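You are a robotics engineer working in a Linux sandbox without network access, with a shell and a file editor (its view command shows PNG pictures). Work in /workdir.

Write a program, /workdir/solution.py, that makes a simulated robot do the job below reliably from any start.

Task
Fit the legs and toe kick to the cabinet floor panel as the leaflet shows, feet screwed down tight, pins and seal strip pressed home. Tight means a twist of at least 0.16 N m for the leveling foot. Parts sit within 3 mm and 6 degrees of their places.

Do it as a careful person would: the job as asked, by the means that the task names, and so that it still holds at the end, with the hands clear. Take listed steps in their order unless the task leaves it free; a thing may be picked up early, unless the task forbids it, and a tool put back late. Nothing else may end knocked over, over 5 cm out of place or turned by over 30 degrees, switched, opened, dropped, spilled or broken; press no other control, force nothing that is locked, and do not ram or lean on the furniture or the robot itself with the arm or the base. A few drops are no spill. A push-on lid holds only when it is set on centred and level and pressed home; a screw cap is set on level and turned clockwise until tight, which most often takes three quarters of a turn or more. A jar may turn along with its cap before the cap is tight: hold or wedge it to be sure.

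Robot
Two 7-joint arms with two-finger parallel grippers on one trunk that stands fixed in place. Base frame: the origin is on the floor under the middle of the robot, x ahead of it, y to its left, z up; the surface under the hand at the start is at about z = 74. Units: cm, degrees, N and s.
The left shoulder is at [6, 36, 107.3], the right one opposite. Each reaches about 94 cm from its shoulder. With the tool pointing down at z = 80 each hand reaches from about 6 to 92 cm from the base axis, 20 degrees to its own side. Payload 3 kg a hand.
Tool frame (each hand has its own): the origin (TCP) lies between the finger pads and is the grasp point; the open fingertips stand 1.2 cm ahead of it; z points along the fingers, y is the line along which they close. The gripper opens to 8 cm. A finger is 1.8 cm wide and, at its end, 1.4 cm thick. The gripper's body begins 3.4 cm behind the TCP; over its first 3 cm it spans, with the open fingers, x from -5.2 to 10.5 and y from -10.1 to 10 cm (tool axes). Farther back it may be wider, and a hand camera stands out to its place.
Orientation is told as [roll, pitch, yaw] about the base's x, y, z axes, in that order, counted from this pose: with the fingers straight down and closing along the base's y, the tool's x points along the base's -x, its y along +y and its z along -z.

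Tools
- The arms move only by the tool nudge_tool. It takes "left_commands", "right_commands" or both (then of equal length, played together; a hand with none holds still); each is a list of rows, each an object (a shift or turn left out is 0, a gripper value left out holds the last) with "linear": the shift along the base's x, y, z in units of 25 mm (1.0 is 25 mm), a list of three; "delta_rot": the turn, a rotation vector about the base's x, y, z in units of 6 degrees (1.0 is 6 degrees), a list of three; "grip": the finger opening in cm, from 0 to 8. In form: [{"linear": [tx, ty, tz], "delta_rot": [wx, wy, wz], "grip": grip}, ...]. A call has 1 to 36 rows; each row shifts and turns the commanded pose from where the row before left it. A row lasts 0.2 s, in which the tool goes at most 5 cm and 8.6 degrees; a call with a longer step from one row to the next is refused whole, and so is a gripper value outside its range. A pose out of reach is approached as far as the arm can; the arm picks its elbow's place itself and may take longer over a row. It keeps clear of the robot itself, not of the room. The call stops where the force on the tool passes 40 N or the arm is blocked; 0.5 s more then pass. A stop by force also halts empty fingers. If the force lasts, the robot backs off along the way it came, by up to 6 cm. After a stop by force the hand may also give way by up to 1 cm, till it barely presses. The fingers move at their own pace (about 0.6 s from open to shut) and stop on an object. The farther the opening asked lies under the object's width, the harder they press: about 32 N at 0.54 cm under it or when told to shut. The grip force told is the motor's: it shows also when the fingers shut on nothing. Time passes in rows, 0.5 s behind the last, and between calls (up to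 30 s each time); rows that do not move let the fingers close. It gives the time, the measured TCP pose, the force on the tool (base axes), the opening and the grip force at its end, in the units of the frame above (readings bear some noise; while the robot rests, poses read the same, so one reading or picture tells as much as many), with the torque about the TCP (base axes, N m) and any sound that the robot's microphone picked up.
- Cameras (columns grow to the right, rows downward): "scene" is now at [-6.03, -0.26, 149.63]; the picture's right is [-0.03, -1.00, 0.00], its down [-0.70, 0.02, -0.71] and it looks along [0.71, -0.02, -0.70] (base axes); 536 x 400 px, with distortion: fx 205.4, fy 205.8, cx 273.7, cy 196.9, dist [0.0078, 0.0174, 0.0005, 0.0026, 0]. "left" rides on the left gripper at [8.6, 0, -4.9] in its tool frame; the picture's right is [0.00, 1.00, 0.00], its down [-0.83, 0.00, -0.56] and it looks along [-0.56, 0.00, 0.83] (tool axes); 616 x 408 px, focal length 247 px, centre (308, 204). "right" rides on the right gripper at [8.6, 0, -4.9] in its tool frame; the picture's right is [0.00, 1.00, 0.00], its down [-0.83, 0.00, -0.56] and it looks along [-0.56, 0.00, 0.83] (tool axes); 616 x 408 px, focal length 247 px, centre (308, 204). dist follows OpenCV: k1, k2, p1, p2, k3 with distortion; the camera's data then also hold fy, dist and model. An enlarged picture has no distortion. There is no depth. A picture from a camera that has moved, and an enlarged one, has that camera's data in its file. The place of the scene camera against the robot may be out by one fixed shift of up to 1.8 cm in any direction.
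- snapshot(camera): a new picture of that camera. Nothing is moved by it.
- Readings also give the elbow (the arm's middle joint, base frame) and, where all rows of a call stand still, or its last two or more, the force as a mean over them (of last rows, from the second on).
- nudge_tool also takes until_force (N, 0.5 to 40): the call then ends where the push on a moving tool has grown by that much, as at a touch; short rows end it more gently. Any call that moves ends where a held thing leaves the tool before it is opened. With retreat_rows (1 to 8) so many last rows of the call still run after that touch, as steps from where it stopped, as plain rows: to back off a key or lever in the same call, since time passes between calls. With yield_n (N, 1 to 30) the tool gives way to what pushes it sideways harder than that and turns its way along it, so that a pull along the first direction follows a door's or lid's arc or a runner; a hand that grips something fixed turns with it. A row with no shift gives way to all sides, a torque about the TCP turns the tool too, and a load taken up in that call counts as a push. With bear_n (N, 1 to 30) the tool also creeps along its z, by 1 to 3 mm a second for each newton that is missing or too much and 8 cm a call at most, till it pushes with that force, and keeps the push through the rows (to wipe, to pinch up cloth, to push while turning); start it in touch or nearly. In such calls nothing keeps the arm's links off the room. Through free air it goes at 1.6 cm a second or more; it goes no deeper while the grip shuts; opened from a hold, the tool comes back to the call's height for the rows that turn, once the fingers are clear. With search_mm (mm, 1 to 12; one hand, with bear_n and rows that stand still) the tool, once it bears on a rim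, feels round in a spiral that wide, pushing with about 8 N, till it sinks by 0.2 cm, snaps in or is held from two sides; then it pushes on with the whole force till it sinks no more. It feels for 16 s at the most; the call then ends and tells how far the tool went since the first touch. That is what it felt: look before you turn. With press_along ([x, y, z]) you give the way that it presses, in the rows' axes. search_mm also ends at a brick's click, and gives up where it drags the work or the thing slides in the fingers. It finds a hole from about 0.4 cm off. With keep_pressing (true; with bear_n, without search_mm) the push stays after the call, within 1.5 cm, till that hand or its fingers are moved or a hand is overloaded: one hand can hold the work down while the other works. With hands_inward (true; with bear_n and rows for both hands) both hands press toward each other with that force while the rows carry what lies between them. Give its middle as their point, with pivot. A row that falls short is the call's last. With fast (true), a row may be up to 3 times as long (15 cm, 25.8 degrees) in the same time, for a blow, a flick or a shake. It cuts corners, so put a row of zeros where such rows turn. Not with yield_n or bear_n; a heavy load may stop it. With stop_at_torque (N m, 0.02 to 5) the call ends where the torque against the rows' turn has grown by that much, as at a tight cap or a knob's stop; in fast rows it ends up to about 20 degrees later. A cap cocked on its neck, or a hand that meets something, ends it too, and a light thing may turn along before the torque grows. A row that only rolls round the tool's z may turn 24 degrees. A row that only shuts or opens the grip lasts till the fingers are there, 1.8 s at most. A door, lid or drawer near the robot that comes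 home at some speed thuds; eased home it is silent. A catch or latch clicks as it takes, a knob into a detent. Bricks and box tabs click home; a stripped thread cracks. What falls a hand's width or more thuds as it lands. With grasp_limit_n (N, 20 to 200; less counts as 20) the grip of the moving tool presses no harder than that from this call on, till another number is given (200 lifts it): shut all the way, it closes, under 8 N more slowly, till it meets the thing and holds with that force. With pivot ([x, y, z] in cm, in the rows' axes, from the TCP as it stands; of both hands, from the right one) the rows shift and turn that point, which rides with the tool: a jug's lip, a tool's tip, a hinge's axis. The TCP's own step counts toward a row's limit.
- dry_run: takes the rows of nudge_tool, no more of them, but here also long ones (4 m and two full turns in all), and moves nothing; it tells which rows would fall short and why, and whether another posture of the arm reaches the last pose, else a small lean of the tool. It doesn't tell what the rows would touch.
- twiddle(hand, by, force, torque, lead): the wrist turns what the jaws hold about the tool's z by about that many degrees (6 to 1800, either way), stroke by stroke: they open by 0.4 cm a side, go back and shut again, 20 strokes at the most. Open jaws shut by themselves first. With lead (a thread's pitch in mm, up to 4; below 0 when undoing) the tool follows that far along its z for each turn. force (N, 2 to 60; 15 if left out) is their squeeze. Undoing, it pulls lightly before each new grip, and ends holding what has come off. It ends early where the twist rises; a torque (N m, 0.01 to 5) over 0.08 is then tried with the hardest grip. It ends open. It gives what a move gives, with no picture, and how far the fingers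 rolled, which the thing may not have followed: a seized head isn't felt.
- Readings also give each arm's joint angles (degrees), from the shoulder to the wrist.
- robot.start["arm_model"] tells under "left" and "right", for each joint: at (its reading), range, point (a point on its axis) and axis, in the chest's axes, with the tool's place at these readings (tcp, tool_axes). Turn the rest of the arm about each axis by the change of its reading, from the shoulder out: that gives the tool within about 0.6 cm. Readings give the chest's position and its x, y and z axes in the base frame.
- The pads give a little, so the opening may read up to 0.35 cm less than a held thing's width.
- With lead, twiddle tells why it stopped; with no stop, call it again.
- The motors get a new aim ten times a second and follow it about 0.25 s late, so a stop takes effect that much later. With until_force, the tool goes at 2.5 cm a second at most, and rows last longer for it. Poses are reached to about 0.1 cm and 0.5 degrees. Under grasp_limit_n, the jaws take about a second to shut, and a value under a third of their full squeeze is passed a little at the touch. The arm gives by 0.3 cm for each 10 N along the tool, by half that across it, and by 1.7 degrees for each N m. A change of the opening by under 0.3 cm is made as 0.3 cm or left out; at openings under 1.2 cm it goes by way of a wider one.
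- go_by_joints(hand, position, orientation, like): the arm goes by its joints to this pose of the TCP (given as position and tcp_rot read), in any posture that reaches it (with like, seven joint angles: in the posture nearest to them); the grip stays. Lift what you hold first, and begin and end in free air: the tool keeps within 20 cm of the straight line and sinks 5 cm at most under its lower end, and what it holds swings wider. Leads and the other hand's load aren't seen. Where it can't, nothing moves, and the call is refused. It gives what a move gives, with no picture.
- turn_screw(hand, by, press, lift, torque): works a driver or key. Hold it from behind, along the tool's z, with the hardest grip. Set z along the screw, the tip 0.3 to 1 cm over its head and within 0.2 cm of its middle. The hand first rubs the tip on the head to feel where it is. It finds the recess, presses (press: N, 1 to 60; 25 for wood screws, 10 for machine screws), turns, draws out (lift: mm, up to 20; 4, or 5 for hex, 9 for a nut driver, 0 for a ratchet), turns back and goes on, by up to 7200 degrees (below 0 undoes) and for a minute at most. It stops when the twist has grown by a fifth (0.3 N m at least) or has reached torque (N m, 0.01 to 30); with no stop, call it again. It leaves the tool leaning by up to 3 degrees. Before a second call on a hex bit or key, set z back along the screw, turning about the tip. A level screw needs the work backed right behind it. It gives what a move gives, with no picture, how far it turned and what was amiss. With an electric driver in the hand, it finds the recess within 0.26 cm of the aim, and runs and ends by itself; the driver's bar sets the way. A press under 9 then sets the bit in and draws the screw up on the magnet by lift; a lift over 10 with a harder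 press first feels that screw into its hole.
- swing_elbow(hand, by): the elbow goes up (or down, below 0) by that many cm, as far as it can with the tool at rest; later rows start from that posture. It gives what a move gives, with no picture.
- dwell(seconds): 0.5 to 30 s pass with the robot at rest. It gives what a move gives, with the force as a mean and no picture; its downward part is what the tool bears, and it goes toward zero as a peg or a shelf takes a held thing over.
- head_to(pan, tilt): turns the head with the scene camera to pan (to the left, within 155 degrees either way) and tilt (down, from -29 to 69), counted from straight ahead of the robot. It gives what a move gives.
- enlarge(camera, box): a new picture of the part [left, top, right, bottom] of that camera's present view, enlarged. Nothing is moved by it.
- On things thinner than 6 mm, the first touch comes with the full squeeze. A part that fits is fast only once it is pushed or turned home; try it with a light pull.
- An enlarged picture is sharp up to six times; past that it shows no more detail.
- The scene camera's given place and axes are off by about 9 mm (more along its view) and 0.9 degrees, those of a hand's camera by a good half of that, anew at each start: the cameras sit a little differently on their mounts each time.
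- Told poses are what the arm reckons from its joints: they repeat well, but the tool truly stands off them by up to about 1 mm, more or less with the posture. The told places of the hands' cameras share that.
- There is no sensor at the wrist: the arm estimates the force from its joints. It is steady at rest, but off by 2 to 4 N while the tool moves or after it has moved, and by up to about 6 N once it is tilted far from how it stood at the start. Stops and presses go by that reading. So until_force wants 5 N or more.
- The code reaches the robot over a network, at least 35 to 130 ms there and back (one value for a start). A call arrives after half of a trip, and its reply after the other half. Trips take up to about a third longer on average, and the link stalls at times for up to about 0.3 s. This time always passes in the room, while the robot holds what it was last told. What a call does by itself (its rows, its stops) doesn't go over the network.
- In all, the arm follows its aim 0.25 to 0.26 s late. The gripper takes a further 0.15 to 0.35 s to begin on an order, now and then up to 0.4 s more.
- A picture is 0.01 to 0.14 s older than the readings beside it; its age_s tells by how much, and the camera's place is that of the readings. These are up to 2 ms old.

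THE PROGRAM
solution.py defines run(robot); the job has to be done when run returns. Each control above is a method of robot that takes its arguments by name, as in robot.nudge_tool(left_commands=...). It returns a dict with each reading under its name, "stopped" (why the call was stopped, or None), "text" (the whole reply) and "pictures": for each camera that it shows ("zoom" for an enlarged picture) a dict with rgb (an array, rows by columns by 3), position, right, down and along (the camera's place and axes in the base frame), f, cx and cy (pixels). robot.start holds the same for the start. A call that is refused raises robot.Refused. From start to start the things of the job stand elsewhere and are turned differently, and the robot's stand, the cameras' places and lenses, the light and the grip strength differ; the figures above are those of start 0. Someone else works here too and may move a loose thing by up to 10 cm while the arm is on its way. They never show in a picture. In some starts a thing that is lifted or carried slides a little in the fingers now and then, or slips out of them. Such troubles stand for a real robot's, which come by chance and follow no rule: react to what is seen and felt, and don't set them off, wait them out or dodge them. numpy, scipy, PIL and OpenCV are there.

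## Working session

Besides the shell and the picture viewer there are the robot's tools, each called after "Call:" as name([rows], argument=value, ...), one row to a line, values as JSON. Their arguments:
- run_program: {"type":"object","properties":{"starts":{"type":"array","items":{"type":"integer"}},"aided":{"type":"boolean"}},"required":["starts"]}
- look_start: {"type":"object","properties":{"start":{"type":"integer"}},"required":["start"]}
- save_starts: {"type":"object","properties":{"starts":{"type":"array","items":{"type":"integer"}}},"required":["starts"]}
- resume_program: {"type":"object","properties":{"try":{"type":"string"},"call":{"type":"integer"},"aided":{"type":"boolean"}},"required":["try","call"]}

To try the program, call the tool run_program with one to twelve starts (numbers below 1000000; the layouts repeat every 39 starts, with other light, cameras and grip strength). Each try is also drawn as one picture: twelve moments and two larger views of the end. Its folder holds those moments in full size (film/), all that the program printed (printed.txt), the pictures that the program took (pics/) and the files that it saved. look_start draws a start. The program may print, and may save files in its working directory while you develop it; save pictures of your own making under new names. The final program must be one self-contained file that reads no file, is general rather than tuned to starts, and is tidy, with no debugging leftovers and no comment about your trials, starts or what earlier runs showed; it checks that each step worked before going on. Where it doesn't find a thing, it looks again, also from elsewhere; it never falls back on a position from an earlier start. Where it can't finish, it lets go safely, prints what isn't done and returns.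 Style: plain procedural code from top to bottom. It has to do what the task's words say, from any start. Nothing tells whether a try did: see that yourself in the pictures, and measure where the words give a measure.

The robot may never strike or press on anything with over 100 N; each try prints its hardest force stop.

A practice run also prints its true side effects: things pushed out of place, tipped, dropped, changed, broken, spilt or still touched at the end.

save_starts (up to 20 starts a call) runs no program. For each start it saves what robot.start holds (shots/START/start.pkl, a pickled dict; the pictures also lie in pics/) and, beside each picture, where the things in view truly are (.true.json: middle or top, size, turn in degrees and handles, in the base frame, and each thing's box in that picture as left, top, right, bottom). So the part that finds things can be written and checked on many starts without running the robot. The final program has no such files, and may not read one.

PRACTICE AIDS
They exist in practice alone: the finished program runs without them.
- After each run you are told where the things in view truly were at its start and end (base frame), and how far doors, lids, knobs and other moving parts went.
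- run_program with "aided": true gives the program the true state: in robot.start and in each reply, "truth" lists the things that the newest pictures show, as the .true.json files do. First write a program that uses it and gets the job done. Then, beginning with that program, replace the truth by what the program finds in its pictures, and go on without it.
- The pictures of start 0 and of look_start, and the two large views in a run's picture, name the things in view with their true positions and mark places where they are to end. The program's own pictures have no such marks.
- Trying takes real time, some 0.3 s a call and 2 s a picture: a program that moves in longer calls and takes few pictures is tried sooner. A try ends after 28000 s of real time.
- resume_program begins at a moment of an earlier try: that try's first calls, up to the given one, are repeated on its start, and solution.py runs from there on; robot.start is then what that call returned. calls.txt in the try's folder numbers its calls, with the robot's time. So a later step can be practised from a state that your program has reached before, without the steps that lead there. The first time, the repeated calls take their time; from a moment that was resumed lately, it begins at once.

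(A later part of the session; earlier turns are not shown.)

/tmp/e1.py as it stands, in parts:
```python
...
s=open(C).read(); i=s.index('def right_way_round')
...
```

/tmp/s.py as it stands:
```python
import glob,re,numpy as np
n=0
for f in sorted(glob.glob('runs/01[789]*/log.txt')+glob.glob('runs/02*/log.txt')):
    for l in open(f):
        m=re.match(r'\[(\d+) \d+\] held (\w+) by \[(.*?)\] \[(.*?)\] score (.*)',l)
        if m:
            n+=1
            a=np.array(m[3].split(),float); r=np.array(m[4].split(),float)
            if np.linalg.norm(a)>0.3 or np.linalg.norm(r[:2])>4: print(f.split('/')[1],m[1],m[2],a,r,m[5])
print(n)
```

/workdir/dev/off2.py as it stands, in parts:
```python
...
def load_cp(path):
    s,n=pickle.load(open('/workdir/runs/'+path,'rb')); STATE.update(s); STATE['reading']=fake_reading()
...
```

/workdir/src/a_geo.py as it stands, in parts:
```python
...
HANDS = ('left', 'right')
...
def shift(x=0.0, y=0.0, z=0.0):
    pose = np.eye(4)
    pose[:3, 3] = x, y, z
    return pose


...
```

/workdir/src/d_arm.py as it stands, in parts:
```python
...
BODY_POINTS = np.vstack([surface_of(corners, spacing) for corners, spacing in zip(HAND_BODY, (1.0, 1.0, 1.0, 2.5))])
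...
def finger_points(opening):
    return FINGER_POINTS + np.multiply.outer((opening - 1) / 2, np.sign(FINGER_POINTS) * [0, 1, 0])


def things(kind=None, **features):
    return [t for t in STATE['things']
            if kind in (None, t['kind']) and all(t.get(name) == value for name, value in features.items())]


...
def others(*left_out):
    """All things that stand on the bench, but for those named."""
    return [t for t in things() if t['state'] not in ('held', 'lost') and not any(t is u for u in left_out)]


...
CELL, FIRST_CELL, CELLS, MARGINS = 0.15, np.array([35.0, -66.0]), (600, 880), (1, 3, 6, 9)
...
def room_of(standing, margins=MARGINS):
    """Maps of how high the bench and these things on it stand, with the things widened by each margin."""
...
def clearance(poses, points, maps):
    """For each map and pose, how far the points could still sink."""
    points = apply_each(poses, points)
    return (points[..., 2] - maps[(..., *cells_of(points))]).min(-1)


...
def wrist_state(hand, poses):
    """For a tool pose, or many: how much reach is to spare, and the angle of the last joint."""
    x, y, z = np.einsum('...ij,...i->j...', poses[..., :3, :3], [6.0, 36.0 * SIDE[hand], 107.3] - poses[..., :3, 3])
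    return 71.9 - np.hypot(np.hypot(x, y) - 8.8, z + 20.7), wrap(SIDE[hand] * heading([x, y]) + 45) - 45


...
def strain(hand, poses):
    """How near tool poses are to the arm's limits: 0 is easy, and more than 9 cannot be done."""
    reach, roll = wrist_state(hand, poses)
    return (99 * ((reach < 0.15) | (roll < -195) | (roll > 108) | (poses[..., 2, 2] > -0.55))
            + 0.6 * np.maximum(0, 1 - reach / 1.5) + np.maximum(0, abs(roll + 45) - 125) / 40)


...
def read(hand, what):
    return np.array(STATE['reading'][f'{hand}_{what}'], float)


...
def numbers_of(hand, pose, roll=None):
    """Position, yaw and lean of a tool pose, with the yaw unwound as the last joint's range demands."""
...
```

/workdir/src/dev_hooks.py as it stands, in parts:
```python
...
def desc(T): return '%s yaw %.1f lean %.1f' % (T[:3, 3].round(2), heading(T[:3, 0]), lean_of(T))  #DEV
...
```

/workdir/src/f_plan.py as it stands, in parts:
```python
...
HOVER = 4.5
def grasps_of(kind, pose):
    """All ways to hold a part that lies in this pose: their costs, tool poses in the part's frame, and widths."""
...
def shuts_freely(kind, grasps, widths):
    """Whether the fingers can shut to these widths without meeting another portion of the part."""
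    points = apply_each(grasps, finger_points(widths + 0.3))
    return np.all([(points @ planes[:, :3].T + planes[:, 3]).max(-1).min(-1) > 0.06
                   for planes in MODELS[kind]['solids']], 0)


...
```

```bash
cd /workdir; cat dev/show.sh; grep -nE 'TROUBLE|found again|choose|unwind|shove|CHECKPOINT clip|dry' runs/023_start26/log.txt | tail -60 | cut -c1-260
```

```text
show () 
{ 
    awk -v a=$2 -v b=$3 '/^\[[0-9]+ /{n=substr($1,2)+0; on=(n>=a&&n<=b)} on' runs/$1/log.txt | grep -v '^\(left\|right\|chest\|head\|time\)' | cut -c1-${4:-210}
}
87:[46 105] choose socket left cost 0.03 [ 61.5  27.1  78.6 -95.5   0.   -0.    0. ] [ 64.9  13.2  77.8 -93.3   0.   -0.    0. ] open 5.55 at [0. 0. 2.]
109:[60 147] choose socket left cost 0.436 [62.6 38.5 78.6 54.6  0.  -0.   0. ] [  63.7   -9.3   77.8 -122.8    0.    -0.     0. ] open 5.55 at [0. 0. 2.]
148:[87 208] choose socket left cost 0.048 [ 69.4  26.4  78.6 -50.4   0.   -0.    0. ] [ 69.6  11.5  77.8 -44.    0.   -0.    0. ] open 5.55 at [0. 0. 2.]
170:[101 227] choose socket left cost 0.748 [70.5 37.8 78.6 69.8  0.  -0.   0. ] [  70.2  -11.    77.8 -104.1    0.    -0.     0. ] open 5.55 at [0. 0. 2.]
192:[115 253] choose pin left cost 0.593 [ 76.   21.8  78.  -14.5   0.   -0.    0. ] [ 52.7   7.6  78.2 -89.1   0.   -0.    0. ] open 2.9 at [0.  0.  1.4]
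222:[134 287] choose pin left cost 0.502 [ 76.5  27.2  78.  -14.    0.   -0.    0. ] [ 53.   -7.7  78.1 -73.8   0.   -0.    0. ] open 2.9 at [0.  0.  1.4]
255:[155 323] choose pin left cost 0.49 [ 77.   32.7  78.  -28.4   0.   -0.    0. ] [ 69.6   8.   78.1 -88.8   0.   -0.    0. ] open 2.9 at [0.  0.  1.4]
285:[174 354] choose pin left cost 0.423 [ 77.6  38.1  78.  -59.7   0.   -0.    0. ] [ 70.   -7.3  78.2 -88.8   0.   -0.    0. ] open 2.9 at [0.  0.  1.4]
318:[195 390] choose leg left cost 0.593 [ 85.3  21.   80.2 -33.   -2.7  -4.2   0. ] [  70.   -10.9   82.5 -103.8   -4.9    1.2    0. ] open 4.6 at [0.  0.  6.2]
340:[209 412] choose leg left cost 0.064 [ 84.1  26.3  80.2 -38.1   0.   -0.    0. ] [ 69.5  11.5  82.5 -43.9   0.   -0.    0. ] open 4.6 at [0.  0.  6.2]
362:[223 433] choose leg left cost 0.117 [ 85.   35.   80.2 -24.    0.   -0.    0. ] [ 53.1 -11.3  82.5 -43.9   0.   -0.    0. ] open 4.6 at [0.  0.  6.2]
384:[237 458] choose leg left cost 1.0 [ 89.8  27.4  80.2  -4.6  -1.6 -19.9   0. ] [ 52.7  11.2  82.4 -14.   -4.8 -19.4   0. ] open 4.6 at [0.  0.  6.2]
385:[238 458] dry every row is in reach
406:[252 482] CHECKPOINT clip2_0 call 252
407:[252 482] choose clip right cost 0.54 [ 83.6 -44.5  75.7   3.7   0.   -0.    0. ] [69.8 11.5 80.4  1.1  0.  -0.   0. ] open 5.7 at [0.   0.   1.65]
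412:[255 492] TROUBLE the clip is not where it was
414:[256 494] CHECKPOINT clip2_1 call 256
424:[262 505] found again clip [ 88.97 -45.31  74.04] yaw 2.7 lean 0.3 0.664 None
425:[262 505] choose clip right cost 2.281 [ 88.7 -45.3  75.7 -12.3  -3.3 -14.4   0. ] [ 68.5  11.5  80.9 -14.2  -3.7 -14.5   0. ] open 5.7 at [-0.26  0.07  1.61]
426:[263 505] dry every row is in reach
447:[277 547] CHECKPOINT clip3_0 call 277
448:[277 547] shove clip right [ 87.6 -29.9  75.8 150.   -0.  -15.    0. ] [1.732 1.    0.   ]
453:[281 562] CHECKPOINT clip3_1 call 281
463:[287 577] found again clip [ 92.28 -26.54  74.09] yaw -22.1 lean 0.4 0.688 None
464:[287 577] shove clip right [ 92.8 -31.1  76.1 150.   -0.  -30.    0. ] [0. 2. 0.]
470:[292 613] CHECKPOINT clip3_2 call 292
480:[298 628] found again clip [ 92.1  -25.76  74.06] yaw -25.9 lean 0.4 0.695 None
481:[298 628] shove clip right [ 90.4 -29.9  76.  150.   -0.  -30.    0. ] [1.    1.732 0.   ]
487:[303 662] CHECKPOINT clip3_3 call 303
497:[309 677] found again clip [ 92.78 -24.72  74.05] yaw -35.1 lean 0.2 0.683 None
498:[309 677] shove clip right [ 88.1 -25.1  77.9 120.   21.2 -21.2   0. ] [2. 0. 0.]
503:[313 709] CHECKPOINT clip3_4 call 313
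513:[319 724] found again clip [ 92.76 -24.73  74.09] yaw -35.5 lean 0.4 0.722 None
514:[319 724] shove clip right [ 89.  -27.5  76.1 135.   -0.  -30.    0. ] [1.732 1.    0.   ]
519:[323 756] CHECKPOINT clip3_5 call 323
529:[329 771] found again clip [ 93.43 -24.42  74.08] yaw -37.9 lean 0.2 0.701 None
530:[329 771] shove clip right [ 88.9 -24.8  78.  -90.   21.2 -21.2   0. ] [2. 0. 0.]
535:[333 801] CHECKPOINT clip3_6 call 333
545:[339 814] found again clip [ 93.45 -24.42  74.09] yaw -38.0 lean 0.4 0.696 None
546:[339 814] shove clip right [ 89.  -24.8  78.   90.   21.2 -21.2   0. ] [2. 0. 0.]
551:[343 846] CHECKPOINT clip3_7 call 343
561:[349 860] found again clip [ 93.43 -24.4   74.08] yaw -37.9 lean 0.3 0.722 None
562:[349 860] shove clip right [ 89.7 -27.2  78.  -15.   21.2 -21.2   0. ] [1.732 1.    0.   ]
567:[353 888] CHECKPOINT clip3_8 call 353
577:[359 900] found again clip [ 93.46 -24.39  74.07] yaw -37.8 lean 0.3 0.695 None
578:[359 900] shove clip right [ 89.  -24.8  78.  150.   21.2 -21.2   0. ] [2. 0. 0.]
583:[363 933] CHECKPOINT clip3_9 call 363
593:[369 948] found again clip [ 93.43 -24.35  74.13] yaw -38.1 lean 0.5 0.701 None
594:[369 948] shove clip right [ 91.7 -28.5  76.1 150.   -0.  -30.    0. ] [1.    1.732 0.   ]
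```

```bash
cd /workdir; grep -vE '^\[[0-9 ]+\]     (\.|view)' runs/023_start130/log.txt | sed -n '/CHECKPOINT pin0/,/CHECKPOINT leg3/p' | cut -c1-220 | head -190
```

```text
[116 246] CHECKPOINT pin0_0 call 116
[116 246] choose pin left cost 0.614 [ 73.   23.9  78.1 -74.4   0.   -0.    0. ] [ 53.    7.1  78.3 -90.    0.   -0.    0. ] open 2.9 at [0.   0.   1.55]
[118 252] refit pin by [ 0.037 -0.051 -0.019] [ 0.1  0.1 -0. ] score 0.83
[124 260] held pin by [-0.025  0.02  -0.003] [-0.1 -0.4  0.3] score 0.655
[124 260] in place socket 0 [ 0.12 -0.07  0.12] yaw -0.1 lean 0.2 score 0.64 None
[124 260] refit work by [-0.058 -0.149  0.007] [0.  0.  0.1] score 0.566
[124 260] in place socket 0 [-0.04  0.    0.08] yaw -0.2 lean 0.1 score 0.642 None
[127 268] spin 0.168 lowered [-0.019  0.033  0.561]
[133 277] pressed 24 0.127
[135 278] refit work by [-0.021  0.049  0.027] [0. 0. 0.] score 0.562
[135 278] in place pin 0 [ 0.03 -0.01 -0.08] yaw 74.7 lean 0.1 score 0.698 None
[135 278] CHECKPOINT pin1_0 call 135
[135 278] choose pin left cost 0.478 [ 72.6  29.3  78.  -28.7   0.   -0.    0. ] [ 53.   -8.2  78.2 -89.8   0.   -0.    0. ] open 2.9 at [0.  0.  1.4]
[137 282] refit pin by [ 0.002  0.013 -0.023] [0.  0.1 0. ] score 0.721
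[143 291] held pin by [-0.054  0.017  0.012] [-0.1 -0.7 -0.6] score 0.649
[143 291] in place socket 1 [ 0.04 -0.08  0.01] yaw 47.4 lean 0.3 score 0.61 None
[143 291] refit work by [ 0.1   -0.002 -0.024] [ 0.   0.  -0.2] score 0.533
[143 291] in place socket 1 [ 0.03 -0.02  0.05] yaw 47.6 lean 0.3 score 0.607 None
[146 298] spin -47.61 lowered [ 0.082 -0.111  1.678]
[148 300] poked [ 0.042 -0.041  1.658]
[150 303] poked [-0.068  0.053  1.698]
[152 305] poked [-0.018  0.013  1.718]
[154 307] poked [0.032 0.039 1.688]
[156 309] poked [ 0.032 -0.075  1.658]
[158 312] poked [0.042 0.045 1.658]
[160 314] poked [ 0.027 -0.011  1.738]
[162 316] poked [-0.078 -0.011  1.718]
[164 318] poked [0.036 0.009 1.698]
[166 321] poked [ 0.036 -0.021  1.718]
[168 323] poked [-0.008 -0.021  1.678]
[170 325] poked [-0.013  0.039  1.698]
[172 326] held pin by [-0.006 -0.004 -0.017] [ 0.1  0.7 -0.3] score 0.607
[172 326] in place socket 1 [-0.05 -0.03  0.05] yaw 48.1 lean 0.1 score 0.568 None
[172 326] refit work by [-0.002 -0.093 -0.045] [0.  0.  0.3] score 0.464
[172 326] in place socket 1 [0.04 0.01 0.05] yaw 47.8 lean 0.1 score 0.571 None
[175 332] spin -47.825 lowered [ 0.016 -0.054  1.72 ]
[177 334] poked [0.006 0.016 1.73 ]
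[179 337] poked [ 0.006 -0.009  1.71 ]
[181 339] poked [ 0.046 -0.069  1.72 ]
[183 341] poked [0.006 0.066 1.71 ]
[185 344] poked [-0.034  0.022  1.74 ]
[187 346] poked [-0.014  0.052  1.74 ]
[189 348] poked [ 0.002 -0.084  1.76 ]
[191 350] poked [-0.004 -0.004  1.79 ]
[193 352] poked [0.021 0.006 1.78 ]
[195 355] poked [-0.059 -0.004  1.77 ]
[197 357] poked [ 0.066 -0.004  1.78 ]
[199 359] poked [-0.038 -0.024  1.77 ]
[201 360] held pin by [0.004 0.005 0.054] [ 0.2  0.4 -0.2] score 0.63
[201 360] in place socket 1 [0.02 0.05 0.02] yaw 48.3 lean 0.2 score 0.576 None
[201 360] refit work by [-0.05   0.053  0.035] [ 0.  0. -0.] score 0.537
[201 360] in place socket 1 [-0.01 -0.    0.  ] yaw 48.4 lean 0.1 score 0.577 None
[204 366] spin -48.36 lowered [ 0.049 -0.105  1.641]
[206 369] poked [-0.031  0.035  1.701]
[208 371] poked [-0.001  0.019  1.681]
[210 373] poked [-0.021  0.009  1.661]
[212 376] poked [ 0.019 -0.015  1.631]
[214 378] poked [-0.041 -0.029  1.631]
[216 380] poked [0.029 0.051 1.631]
[218 382] poked [ 0.055 -0.055  1.681]
[220 384] poked [-0.001 -0.005  1.681]
[222 387] poked [ 0.014 -0.025  1.691]
[224 389] poked [-0.006  0.045  1.691]
[226 391] poked [-0.021  0.055  1.641]
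[228 394] poked [ 0.005 -0.085  1.691]
[237 412] refit work by [ 0.022 -0.005  0.008] [ 0.   0.  -0.1] score 0.584
[237 412] in place socket 1 [ 0.01 -0.    0.05] yaw 49.8 lean 0.3 score 0.736 None
[237 412] TROUBLE the pin did not go into its place
[238 416] CHECKPOINT pin1_1 call 238
[244 429] refit work by [-0.162  0.305  0.07 ] [0. 0. 0.] score 0.62
[244 429] stage one [('[72.68 29.32 76.59] yaw 1.5 lean 2.6', 0.82), ('[72.74 29.3  77.83] yaw 0.4 lean 176.9', 0.41)]
[244 429] search pin 17 [('[72.68 29.32 76.6 ] yaw -3.8 lean 2.4', 0.82), ('[72.74 29.32 77.83] yaw 1.6 lean 176.5', 0.41), ('[72.71 29.34 75.58] yaw 1.4 lean 1.5', 0.4), ('[72.69 29.35 77.75] yaw 1.6 lean 4.9', 0.39)]
[244 429] found again pin [72.68 29.32 76.6 ] yaw -3.8 lean 2.4 0.824 None
[244 429] choose pin left cost 0.68 [72.7 29.3 78.  11.2  0.2  2.4 -0. ] [ 52.9  -7.9  78.2 -89.8   0.   -0.    0. ] open 2.9 at [0.  0.  1.4]
[246 436] refit pin by [ 0.022  0.047 -0.064] [-0.7  0.   0.2] score 0.877
[252 445] held pin by [-0.026  0.032  0.028] [-0.1 -1.7  0.1] score 0.646
[252 445] in place socket 1 [-0.21 -0.14  0.06] yaw 49.8 lean 0.1 score 0.536 None
[252 445] refit work by [ 0.152 -0.289 -0.057] [0.  0.  0.1] score 0.477
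[252 445] in place socket 1 [-0.02 -0.01  0.  ] yaw 49.8 lean 0.2 score 0.581 None
[255 451] spin -49.817 lowered [ 0.023 -0.069  1.614]
[257 453] poked [-0.017  0.011  1.584]
[259 456] poked [ 0.013 -0.065  1.574]
[261 458] poked [0.013 0.005 1.604]
[263 460] poked [-0.037  0.041  1.604]
[265 462] poked [-0.007  0.047  1.604]
[267 464] poked [ 0.003 -0.003  1.614]
[269 467] poked [-0.001 -0.039  1.634]
[271 469] poked [ 0.073 -0.039  1.614]
[273 471] poked [-0.032  0.051  1.624]
[275 473] poked [0.018 0.031 1.624]
[277 475] poked [ 0.013 -0.049  1.634]
[279 478] poked [-0.031  0.001  1.634]
[281 479] held pin by [-0.026 -0.027 -0.014] [0.1 0.1 0.6] score 0.647
[281 479] in place socket 1 [ 0.02 -0.    0.02] yaw 49.9 lean 0.2 score 0.589 None
[281 479] refit work by [-0.     0.004 -0.01 ] [ 0.  0. -0.] score 0.533
[281 479] in place socket 1 [ 0.01 -0.    0.03] yaw 49.9 lean 0.2 score 0.589 None
[284 485] spin -49.927 lowered [ 0.093 -0.046  1.608]
[286 487] poked [-0.037  0.014  1.628]
[288 489] poked [ 0.003 -0.011  1.638]
[290 491] poked [ 0.063 -0.021  1.608]
[292 493] poked [-0.007 -0.036  1.608]
[294 496] poked [-0.017  0.     1.618]
[296 498] poked [-0.047  0.03   1.628]
[298 500] poked [0.049 0.034 1.648]
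[300 502] poked [ 0.043 -0.006  1.638]
[302 504] poked [-0.032 -0.036  1.648]
[304 507] poked [-0.022 -0.006  1.598]
[306 509] poked [-0.007  0.074  1.628]
[308 511] poked [-0.001 -0.056  1.658]
[310 512] held pin by [-0.022  0.022 -0.004] [-0.1  0.3  0.1] score 0.638
[310 512] in place socket 1 [-0.03  0.06 -0.01] yaw 50.5 lean 0.1 score 0.563 None
[310 512] refit work by [-0.057  0.003  0.015] [ 0.  0. -0.] score 0.537
[310 512] in place socket 1 [-0.03 -0.   -0.01] yaw 50.5 lean 0.1 score 0.561 None
[313 518] spin -50.53 lowered [-0.018 -0.049  1.607]
[315 520] poked [0.032 0.041 1.637]
[317 522] poked [-0.048 -0.055  1.617]
[319 525] poked [ 0.052 -0.015  1.617]
[321 527] poked [-0.008  0.031  1.617]
[323 529] poked [-0.028 -0.053  1.597]
[325 531] poked [0.032 0.007 1.607]
[327 533] poked [-0.002 -0.019  1.657]
[329 536] poked [-0.008  0.021  1.637]
[331 538] poked [ 0.027 -0.019  1.647]
[333 540] poked [0.037 0.001 1.637]
[335 542] poked [ 0.002 -0.019  1.597]
[337 544] poked [-0.002  0.041  1.807]
[346 563] refit work by [ 0.081  0.013 -0.009] [ 0.   0.  -0.1] score 0.552
[346 563] in place socket 1 [ 0.02 -0.    0.09] yaw 51.6 lean 0.2 score 0.731 None
[346 563] TROUBLE the pin did not go into its place
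[347 567] CHECKPOINT pin1_2 call 347
[353 580] refit work by [-0.162  0.264  0.025] [0.  0.  0.1] score 0.636
[353 580] stage one [('[72.6  29.28 76.58] yaw -4.1 lean 2.6', 0.82), ('[72.61 29.2  75.54] yaw -3.5 lean 2.8', 0.41)]
[353 580] search pin 17 [('[72.6  29.28 76.58] yaw 1.5 lean 2.8', 0.82), ('[72.62 29.15 75.55] yaw -3.3 lean 4.7', 0.42), ('[72.63 29.25 77.81] yaw 0.9 lean 177.9', 0.4), ('[72.61 29.29 77.74] yaw -0.4 lean 0.9', 0.36)]
[353 580] found again pin [72.6  29.28 76.58] yaw 1.5 lean 2.8 0.817 None
[353 580] choose pin left cost 1.002 [  72.7   29.3   78.  -163.5   -0.3    2.7    0. ] [ 52.9  -8.   78.2 -89.7   0.   -0.    0. ] open 2.9 at [0.  0.  1.4]
[355 591] refit pin by [-0.111 -0.07  -0.069] [ 1.4 -4.3 -0.2] score 0.709
[361 600] held pin by [-0.008  0.     0.094] [-0.2 -1.3  0.1] score 0.582
[361 600] in place socket 1 [-0.18 -0.13  0.09] yaw 51.8 lean 0.2 score 0.563 None
[361 600] refit work by [ 0.119 -0.271 -0.023] [0.  0.  0.1] score 0.488
[361 600] in place socket 1 [-0.   -0.01  0.01] yaw 51.7 lean 0.2 score 0.575 None
[364 607] spin -51.658 lowered [ 0.019 -0.131  1.491]
[366 612] poked [0.004 0.074 0.761]
[372 622] pressed 24 0.094
[374 623] refit work by [-0.108  0.164  0.079] [ 0.   0.  -0.2] score 0.425
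[374 623] in place pin 1 [-0.02 -0.15 -0.07] yaw -14.6 lean 0.0 score 0.792 None
[374 623] CHECKPOINT pin2_0 call 374
[374 623] choose pin left cost 0.443 [ 72.3  34.8  78.  -60.8   0.   -0.    0. ] [ 69.9   7.2  78.2 -89.8   0.   -0.    0. ] open 2.9 at [0.  0.  1.4]
[376 628] refit pin by [ 0.046 -0.045 -0.019] [ 0.1  0.1 -0.1] score 0.831
[382 636] held pin by [-0.011  0.023  0.049] [-0.  -0.2 -0.3] score 0.647
[382 636] in place socket 2 [-0.02  0.09 -0.  ] yaw -1.8 lean 0.2 score 0.64 None
[382 636] refit work by [ 0.095 -0.087 -0.108] [-0.   0.   0.1] score 0.509
[382 636] in place socket 2 [-0.09  0.01  0.09] yaw -1.9 lean 0.2 score 0.639 None
[385 643] spin 1.885 lowered [ 0.057 -0.018  0.645]
[391 653] pressed 24 0.143
[393 654] refit work by [ 0.005 -0.023  0.005] [-0.  0. -0.] score 0.492
[393 654] in place pin 2 [ 0.02 -0.01 -0.06] yaw 60.1 lean 0.1 score 0.686 None
[393 654] CHECKPOINT pin3_0 call 393
[393 654] choose pin left cost 0.426 [ 72.   40.3  78.  -45.3   0.   -0.    0. ] [ 70.   -8.1  78.1 -89.8   0.   -0.    0. ] open 2.9 at [0.  0.  1.4]
[395 658] refit pin by [ 0.006 -0.016 -0.019] [ 0.1  0.1 -0.1] score 0.824
[401 668] held pin by [-0.028  0.028  0.031] [-0.1 -0.5  0.1] score 0.649
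[401 668] in place socket 3 [ 0.02 -0.08 -0.02] yaw -1.9 lean 0.2 score 0.552 None
[401 668] refit work by [ 0.063  0.045 -0.007] [ 0. -0.  0.] score 0.462
[401 668] in place socket 3 [-0.   -0.01  0.01] yaw -1.9 lean 0.3 score 0.551 None
[404 675] spin 1.895 lowered [0.026 0.003 0.605]
[410 685] pressed 24 0.235
[412 686] refit work by [ 0.085 -0.009  0.011] [-0.   0.   0.2] score 0.492
[412 686] in place pin 3 [-0.01 -0.01 -0.04] yaw -134.0 lean 0.0 score 0.832 None
[412 686] CHECKPOINT leg3_0 call 412
```

```bash
cd /workdir; cat src/a_geo.py | sed -n 60,203p
```

```text
    return np.degrees(np.arccos(np.clip(pose[2, 2], -1, 1)))


def level_pose(pose):
    return shift(*pose[:3, 3]) @ turn(z=heading(pose[:3, 0]))


def unit(vectors):
    return vectors / (norm(vectors, axis=-1, keepdims=True) + 1e-12)


# ---------------------------------------------------------------- models of the parts

def circle(radius, x=0.0, y=0.0, start=0.0, end=360.0, count=32):
    a = np.radians(np.linspace(start, end, count, endpoint=end - start < 360))
    return np.c_[x + radius * np.cos(a), y + radius * np.sin(a)]


def rectangle(x0, x1, y0, y1):
    return np.array([[x0, y0], [x1, y0], [x1, y1], [x0, y1]], float)


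def planes_of(points):
    return np.unique(ConvexHull(points).equations.round(6), axis=0)


def along_sides(outline, spacing):
    """Points along a polygon, with the side's direction and the length that each stands for."""
    rows = []
    for a, b in zip(outline, np.roll(outline, -1, 0)):
        count = max(1, round(norm(b - a) / spacing))
        rows += [[*(a + (b - a) * (k + 0.5) / count), *unit(b - a), norm(b - a) / count] for k in range(count)]
    return np.array(rows)


def prism(outline, low, high, spacing, pose=np.eye(4)):
    """Corners and edges of a prism.

    Each edge row holds a point, its tangent, the normals of the two faces that meet there,
    the length it stands for, and 1 where the edge is sharp (0 on a curved wall).
    """
    edges = [[x, y, z, tx, ty, 0, ty, -tx, 0, 0, 0, facing, length, 1]
             for x, y, tx, ty, length in along_sides(outline, spacing) for z, facing in ((low, -1), (high, 1))]
    sides = unit(np.roll(outline, -1, 0) - outline)
    count = max(1, round((high - low) / spacing))
    for p, a, b in zip(outline, np.roll(sides, 1, 0), sides):
        for z in low + (high - low) * (np.arange(count) + 0.5) / count:
            edges.append([*p, z, 0, 0, 1, a[1], -a[0], 0, b[1], -b[0], 0, (high - low) / count, a @ b < 0.7])
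    edges = np.array(edges, float)
    edges[:, :12] = edges[:, :12] @ np.kron(np.eye(4), pose[:3, :3].T)
    return apply(pose, [[*p, z] for p in outline for z in (low, high)]), edges


def build(colour, prisms, rims=(), spacing=0.25):
    """A model made of prisms (outline, bottom, top, turn) and rims on level faces (outline, height, facing, weight)."""
    pieces, edges = zip(*(prism(*numbers[:3], spacing, *numbers[3:]) for numbers in prisms))
    edges = list(np.vstack(edges))
    for outline, z, facing, weight in rims:
        for x, y, tx, ty, length in along_sides(outline, spacing):
            edges.append([x, y, z, tx, ty, 0, 0, 0, facing, 0, 0, facing, length * weight, 1])
    edges, corners = np.array(edges, float), np.vstack(pieces)
    skin = edges[np.unique((edges[:, :3] / 0.45).round(), axis=0, return_index=True)[1], :3]
    middle = (corners.min(0) + corners.max(0)) / 2
    return dict(colour=colour, edges=edges, pieces=list(pieces), solids=[planes_of(p) for p in pieces], skin=skin,
                corners=corners, middle=middle, radius=norm(corners - middle, axis=1).max())


BIG_HOLES = [(x, y) for x in (-9.7, 7.3) for y in (11.2, -11.2)]
TAB = 3.6
SMALL_HOLES = [(x, y - TAB * np.sign(y)) for x, y in BIG_HOLES]
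FLANGE = np.vstack([circle(1.3, -1.08, 1.08, 90, 180, 6), circle(1.3, -1.08, -1.08, 180, 270, 6),
                    [[1.7, -2.38], [2.2, -2.25]], circle(1.0, 3.68, -0.5, -63, 0, 5),
                    circle(1.0, 3.68, 0.5, 0, 63, 5), [[2.2, 2.25], [1.7, 2.38]]])
PANEL = rectangle(-14, 14, -15.25, 15.25)
CHANNEL = np.array([[-1.05, 0], [-0.81, 0], [-0.81, 0.9], [0.81, 0.9], [0.81, 0], [1.05, 0], [1.05, 1.2], [-1.05, 1.2]])
TONGUE = np.array([[-1, 0], [1, 0], [1, 3.05], [0.72, 3.4], [-0.72, 3.4], [-1, 3.05]])

MODELS = {
    'panel': build('white', [(PANEL, -1.8, 0)], spacing=0.8),
    'socket': build('black', [(circle(0.73, count=20), -1.1, 0), (FLANGE, 0, 0.5), (circle(2.095), 0.5, 2.2)],
                    [(rectangle(-1.225, 1.225, -1.225, 1.225), 2.2, 1, 1.5), (circle(0.42, TAB, count=16), 0.5, 1, 2),
                     (circle(0.42, TAB, count=16), 0, -1, 2)]),
    'pin': build('red', [(circle(0.22, count=16), -1.78, -1.58), (circle(0.396, count=20), -1.58, 0.06),
                         (circle(0.76), 0.06, 1.17)], spacing=0.15),
    'leg': build('black', [(rectangle(-1.16, 1.16, -1.16, 1.16), 0.05, 1.8), (circle(1.6), 1.8, 7.17)],
                 [(circle(1.05), 7.2, 1, 1.5)], 0.2),
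    'clip': build('yellow', [(circle(2.15), 0, 1.2), (rectangle(1.9, 3.0, -1, 1), 0, 1.2),
                             (TONGUE, 3.0, 3.3, turn(y=90) @ turn(z=90))],
                  [(circle(1.65), 1.2, 1, 1), (circle(1.65), 0, -1, 1)]),
    'foot': build('grey', [(circle(1.0, count=24), -2.0, 0), (circle(2.315), 0, 1.4)]),
    'board': build('wood', [(rectangle(-0.8, 0.8, -15.25, 15.25), 0, 8.3)]
                   + [(rectangle(-1.6, -0.8, y - 1.5, y + 1.5), 3.55, 4.95) for y in (11.2, -11.2)], spacing=0.5),
    'seal': build('rubber', [(CHANNEL, -15.25, 15.25, turn(x=90))], spacing=0.5),
    'socket tray': build('wood', [(rectangle(-10.5, 10.5, -10.75, 10.75), 0, 2.6)], spacing=0.8),
    'foot tray': build('wood', [(rectangle(-7.25, 7.25, -6.7, 6.7), 0, 2.6)], spacing=0.8),
    'rest': build('wood', [(rectangle(-2.7, 2.7, -11, 11), 0, 0.6)]
                  + [(rectangle(x, x + 0.7, y - 1.3, y + 1.3), 0.6, 1.9) for x in (-1.6, 0.9) for y in (-7.2, 7.2)]),
    'leaflet': build('white', [(np.array([[0, 0], [19.2, 0], [14.85, 25.7]]), -21, 21)], spacing=0.8),
}

# The panel's sides are not white, so its top face alone counts, with the holes and the tape on it.
MODELS['panel']['edges'] = build('white', [(PANEL, -0.01, 0)], [(circle(0.75, *p), 0, 1, 4) for p in BIG_HOLES]
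                                 + [(circle(0.41, *p, count=16), 0, 1, 4) for p in SMALL_HOLES]
                                 + [(np.array([[12.8, -15.0], [12.8, 15.0]]), 0, 1, 0.5)], 0.8)['edges']

# Only their ends tell where the long parts lie lengthwise, so the edges there count fourfold.
LONG = ('board', 'seal')
for name in LONG:
    MODELS[name]['edges'] = np.repeat(MODELS[name]['edges'], 1 + 3 * (abs(MODELS[name]['edges'][:, 1]) > 15.2), 0)

# The turn about its own axis after which a part looks the same (0: it is round).
SYMMETRY = dict(panel=360, socket=360, pin=0, leg=90, clip=360, foot=0, board=360, seal=180)

# The directions, in a part's own frame, that can point down when it lies at rest; upright comes first.
DOWNS = {
    'panel': [(0, 0, -1)],
    'socket': [(0, 0, -1), (0.27, 0, -0.96), (0, 0.55, -0.84), (0, -0.55, -0.84), (-0.55, 0, -0.84),
               (0, 0.98, 0.19), (0, -0.98, 0.19), (-0.98, 0, 0.19), (0, 0, 1)],
    'pin': [(0, 0, -1), (1, 0, 0), (0, 0, 1)],
    'leg': [(0, 0, -1), (1, 0, 0), (0, 0, 1)],
    'clip': [(0, 0, -1), (1, 0, 0), (0.35, 0.94, 0), (0.35, -0.94, 0), (-0.39, 0, 0.92)],
    'foot': [(0, 0, -1), (0.82, 0, -0.57), (1, 0, 0), (0, 0, 1)],
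    'board': [(0, 0, -1), (1, 0, 0), (-0.98, 0, -0.2)],
    'seal': [(0, 0, -1), (1, 0, 0), (0, 0, 1)],
}

# The leans at which a part may be set down on its way to upright; from some of them it topples further.
LEANS = dict(socket=(0, 30, 50, 100), pin=(90, 120), leg=(0, 90, 120), clip=(0, 25, 56, 90), foot=(0, 55, 75, 90),
             board=())


def resting(kind, down):
    """The pose of a part that rests on the plane z = 0 with its middle over the origin."""
    down = unit(np.array(down, float))
    axis = np.cross(down, -UP)
    pose = turn(*(unit(axis) if norm(axis) > 1e-6 else np.eye(3)[0]) * np.degrees(np.arccos(-down[2])))
    x, y, _ = apply(pose, MODELS[kind]['middle'])
    return shift(-x, -y, -apply(pose, MODELS[kind]['corners'])[:, 2].min()) @ pose


def yaws_of(kind, pose, step):
    """The turns about the vertical that give a part in this pose a different look."""
    period = SYMMETRY[kind] if abs(pose[2, 2]) > 0.99 else 360
    return np.arange(0, max(period, 1), step)
```

View /workdir/runs/023_start26/film.png

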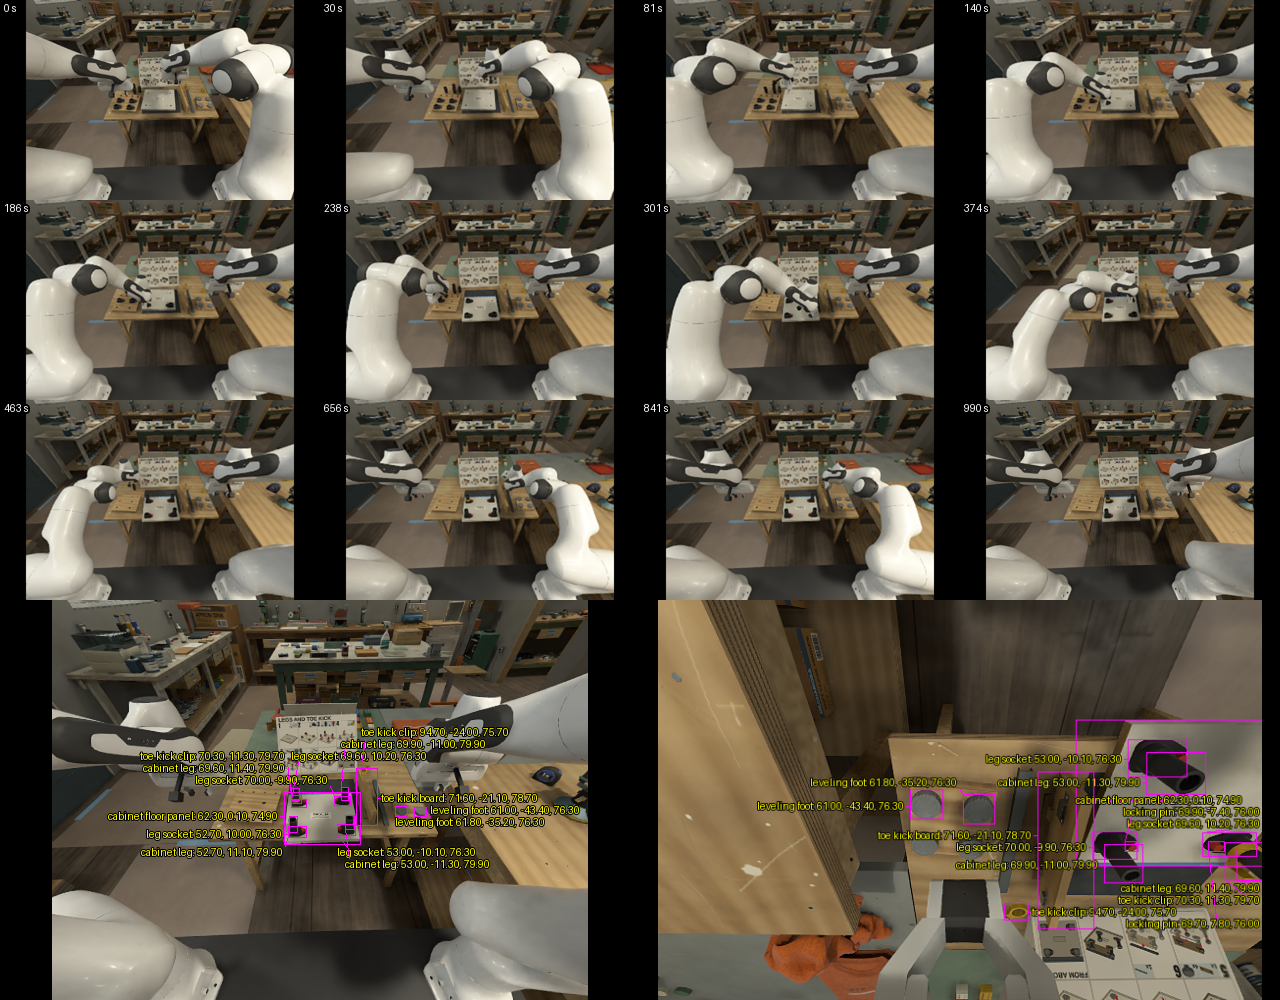

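```bash
cd /workdir; cat > /tmp/t.py <<'E'
exec(open('/workdir/dev/off2.py').read())
load_cp('023_start26/cp_clip3_0.pkl')
for t in things(): print(t['kind'], t['state'], desc(t['pose']))
part=things('clip',state='loose')[0]
room=room_of(others(part)); around=np.maximum(room, room_of([part],MARGINS[:1]))
costs,grasps,widths=grasps_of('clip',part['pose']); starts=part['pose']@grasps
print(len(starts))
for hand in HANDS:
    st=np.maximum(strain(hand,starts),strain(hand,shift(z=HOVER)@starts)); ok=st<9; print(hand,'reach ok',ok.sum())
    if not ok.any(): continue
    S=starts[ok]; W=widths[ok]
    body=clearance(S,BODY_POINTS,room); fing=np.array([clearance(s[None],finger_points(w+0.8),around)[:,0] for s,w in zip(S,W)]).T
    sf=shuts_freely('clip',grasps[ok],W)
    sc=np.minimum(body[1],fing[0])-9*~sf
    for i in np.argsort(-sc)[:15]: print(numbers_of(hand,S[i]).round(1),W[i],'body',body[:,i].round(1),'fing',fing[:,i].round(1),'reach',wrist_state(hand,S[i])[0].round(1))
E
python3 /tmp/t.py; grep -h 'found again clip' runs/*/log.txt | awk '{print $5,$6,$7,$8,$9,$10,$11,$12,$13}' | head -0; grep -l 'clip is not where' runs/01[6-9]*/printed.txt runs/023*/printed.txt | while read f; do d=$(dirname $f); grep -B8 -A14 -m1 'TROUBLE the clip is not where' $d/log.txt | grep -E 'choose clip|found again' | cut -c1-110 | head -2 | tr '\n' ' '; echo $d; done
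```

```text
panel fixed [62.55  0.27 75.73] yaw 0.5 lean 0.0
foot loose [ 61.86 -35.07  76.6 ] yaw -0.2 lean 0.0
foot loose [ 70.31 -35.85  76.6 ] yaw -0.4 lean 0.0
foot loose [ 69.52 -43.96  76.6 ] yaw -0.2 lean 0.0
foot loose [ 61.05 -43.15  76.6 ] yaw -3.4 lean 0.0
clip fitted [69.74 11.54 77.93] yaw 1.2 lean 0.0
clip loose [ 91.38 -27.21  74.  ] yaw -20.0 lean 0.0
seal loose [ 71.31 -28.03  74.  ] yaw 89.1 lean 0.0
board loose [ 71.67 -20.64  74.6 ] yaw 94.7 lean 0.0
socket fitted [ 69.95 -10.86  75.73] yaw 90.5 lean 0.0
socket fitted [69.74 11.54 75.73] yaw -89.5 lean 0.0
socket fitted [ 52.95 -11.01  75.73] yaw 90.5 lean 0.0
socket fitted [52.75 11.38 75.73] yaw -89.5 lean 0.0
pin fitted [69.78  7.94 76.23] yaw -59.5 lean 0.0
pin fitted [52.91 -7.41 76.23] yaw -59.5 lean 0.0
pin fitted [52.78  7.79 76.23] yaw -74.5 lean 0.0
pin fitted [69.91 -7.26 76.23] yaw -29.5 lean 0.0
leg fitted [ 69.95 -10.86  76.23] yaw 0.5 lean 0.0
leg fitted [69.74 11.54 76.23] yaw 0.5 lean 0.0
leg fitted [52.75 11.38 76.23] yaw 0.5 lean 0.0
leg fitted [ 52.95 -11.01  76.23] yaw 0.5 lean 0.0
socket tray fixed [68.68 31.06 74.  ] yaw -5.4 lean 0.0
foot tray fixed [ 65.68 -39.51  74.  ] yaw -5.5 lean 0.0
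rest fixed [ 71.67 -20.64  74.  ] yaw 94.7 lean 0.0
leaflet fixed [93.78  0.96 74.17] yaw 3.1 lean 90.2
2760
left reach ok 0
right reach ok 503
[ 91.3 -27.2  75.7 160.   -8.5 -23.5   0. ] 4.3 body [-0.6 -1.  -1.7 -2.7] fing [0.3 0.3 0.3 0.3] reach 0.2
[ 93.9 -28.1  77.  160.  -13.7 -37.6   0. ] 2.0 body [ 1.3 -1.7 -1.7 -1.7] fing [1.4 1.4 1.4 1.4] reach 0.3
[ 91.  -27.1  75.6 160.   -8.5 -23.5   0. ] 4.3 body [-1.2 -1.9 -2.9 -3.9] fing [0.1 0.1 0.1 0.1] reach 0.6
[ 93.5 -28.   76.7 160.  -13.7 -37.6   0. ] 2.0 body [-1.9 -1.9 -1.9 -1.9] fing [0.8 0.8 0.8 0.8] reach 0.5
[ 91.  -27.1  75.4 160.   -8.5 -23.5   0. ] 4.3 body [-1.3 -2.1 -3.1 -3.1] fing [-0.1 -0.1 -0.1 -0.1] reach 0.4
[ 94.1 -28.2  77.3 160.  -15.4 -42.3   0. ] 2.0 body [-2.2 -2.2 -2.2 -2.2] fing [1.8 1.8 1.8 1.8] reach 0.5
[ 91.3 -27.2  75.7 160.  -10.2 -28.2   0. ] 4.3 body [-2.3 -2.3 -3.2 -4.2] fing [0.2 0.2 0.2 0.2] reach 1.1
[ 91.4 -27.2  75.6 160.  -10.2 -28.2   0. ] 4.3 body [-2.4 -2.4 -3.4 -3.4] fing [0.1 0.1 0.1 0.1] reach 1.0
[ 91.7 -27.3  74.8 160.  -10.2 -28.2   0. ] 4.3 body [-2.5 -2.5 -3.2 -4.2] fing [-0.7 -0.7 -0.7 -0.7] reach 0.5
[ 93.8 -28.1  77.  160.  -15.4 -42.3   0. ] 2.0 body [-2.6 -2.6 -2.6 -2.6] fing [1.3 1.3 1.3 1.3] reach 0.7
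[ 93.5 -28.   76.6 160.  -15.4 -42.3   0. ] 2.0 body [-2.9 -2.9 -2.9 -2.9] fing [0.7 0.7 0.7 0.7] reach 0.9
[ 94.1 -28.2  76.6 -20.  -15.4 -42.3   0. ] 2.0 body [-2.9 -2.9 -6.  -9.3] fing [1.1 1.1 1.1 1.1] reach 0.3
[ 94.1 -28.2  76.6 160.  -15.4 -42.3   0. ] 2.0 body [-2.9 -2.9 -2.9 -2.9] fing [1.1 1.1 1.1 1.1] reach 0.3
[ 91.  -27.1  74.4 160.   -8.5 -23.5   0. ] 4.3 body [-2.3 -3.1 -4.1 -5.1] fing [-1.1 -1.1 -1.1 -1.1] reach 0.3
[ 90.6 -26.9  75.4 160.   -8.5 -23.5   0. ] 4.3 body [-2.1 -3.1 -3.1 -4.4] fing [-0.1 -0.1 -0.1 -0.1] reach 0.9
[265 565] choose clip right cost 0.306 [ 78.1 -38.4  75.7 -51.7   0.   -0.    0. ] [ 69.4  10.9  80.5 -30.8    [275 588] found again clip [ 82.56 -44.09  74.04] yaw -24.6 lean 0.5 0.726 ('toe kick clip', [83.1, -44.4, 75. runs/019_start3
[285 604] choose clip right cost 0.696 [ 84.3 -43.9  75.7   7.6   0.   -0.    0. ] [70.  11.2 80.3  0.4  0.  - [295 626] found again clip [ 80.58 -40.27  74.09] yaw 14.9 lean 1.1 0.728 ('toe kick clip', [81.2, -40.2, 75.7 runs/019_start40
[254 517] choose clip right cost 0.482 [ 76.6 -41.3  75.7  10.1   0.   -0.    0. ] [69.9 11.  80.5  0.6  0.  - [264 539] found again clip [ 84.28 -41.5   74.06] yaw 5.2 lean 0.2 0.719 ('toe kick clip', [84.9, -41.6, 75.7] runs/019_start45
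[600 1162] found again clip [ 86.53 -34.7   74.01] yaw 4.4 lean 0.7 0.674 None [600 1162] choose clip right cost 1.355 [ 86.5 -34.7  75.5   4.5  -0.2  -4.6   0. ] [ 70.2 -11.5  80.8   0.9   runs/023_start130
[247 468] choose clip right cost 1.42 [ 78.9 -33.4  75.7 -50.    0.   -0.    0. ] [ 70.1  11.2  80.4 -28.8   0 [257 494] found again clip [ 78.32 -42.15  74.13] yaw -33.3 lean 1.1 0.696 None runs/023_start20
[252 482] choose clip right cost 0.54 [ 83.6 -44.5  75.7   3.7   0.   -0.    0. ] [69.8 11.5 80.4  1.1  0.  -0 [262 505] found again clip [ 88.97 -45.31  74.04] yaw 2.7 lean 0.3 0.664 None runs/023_start26
```

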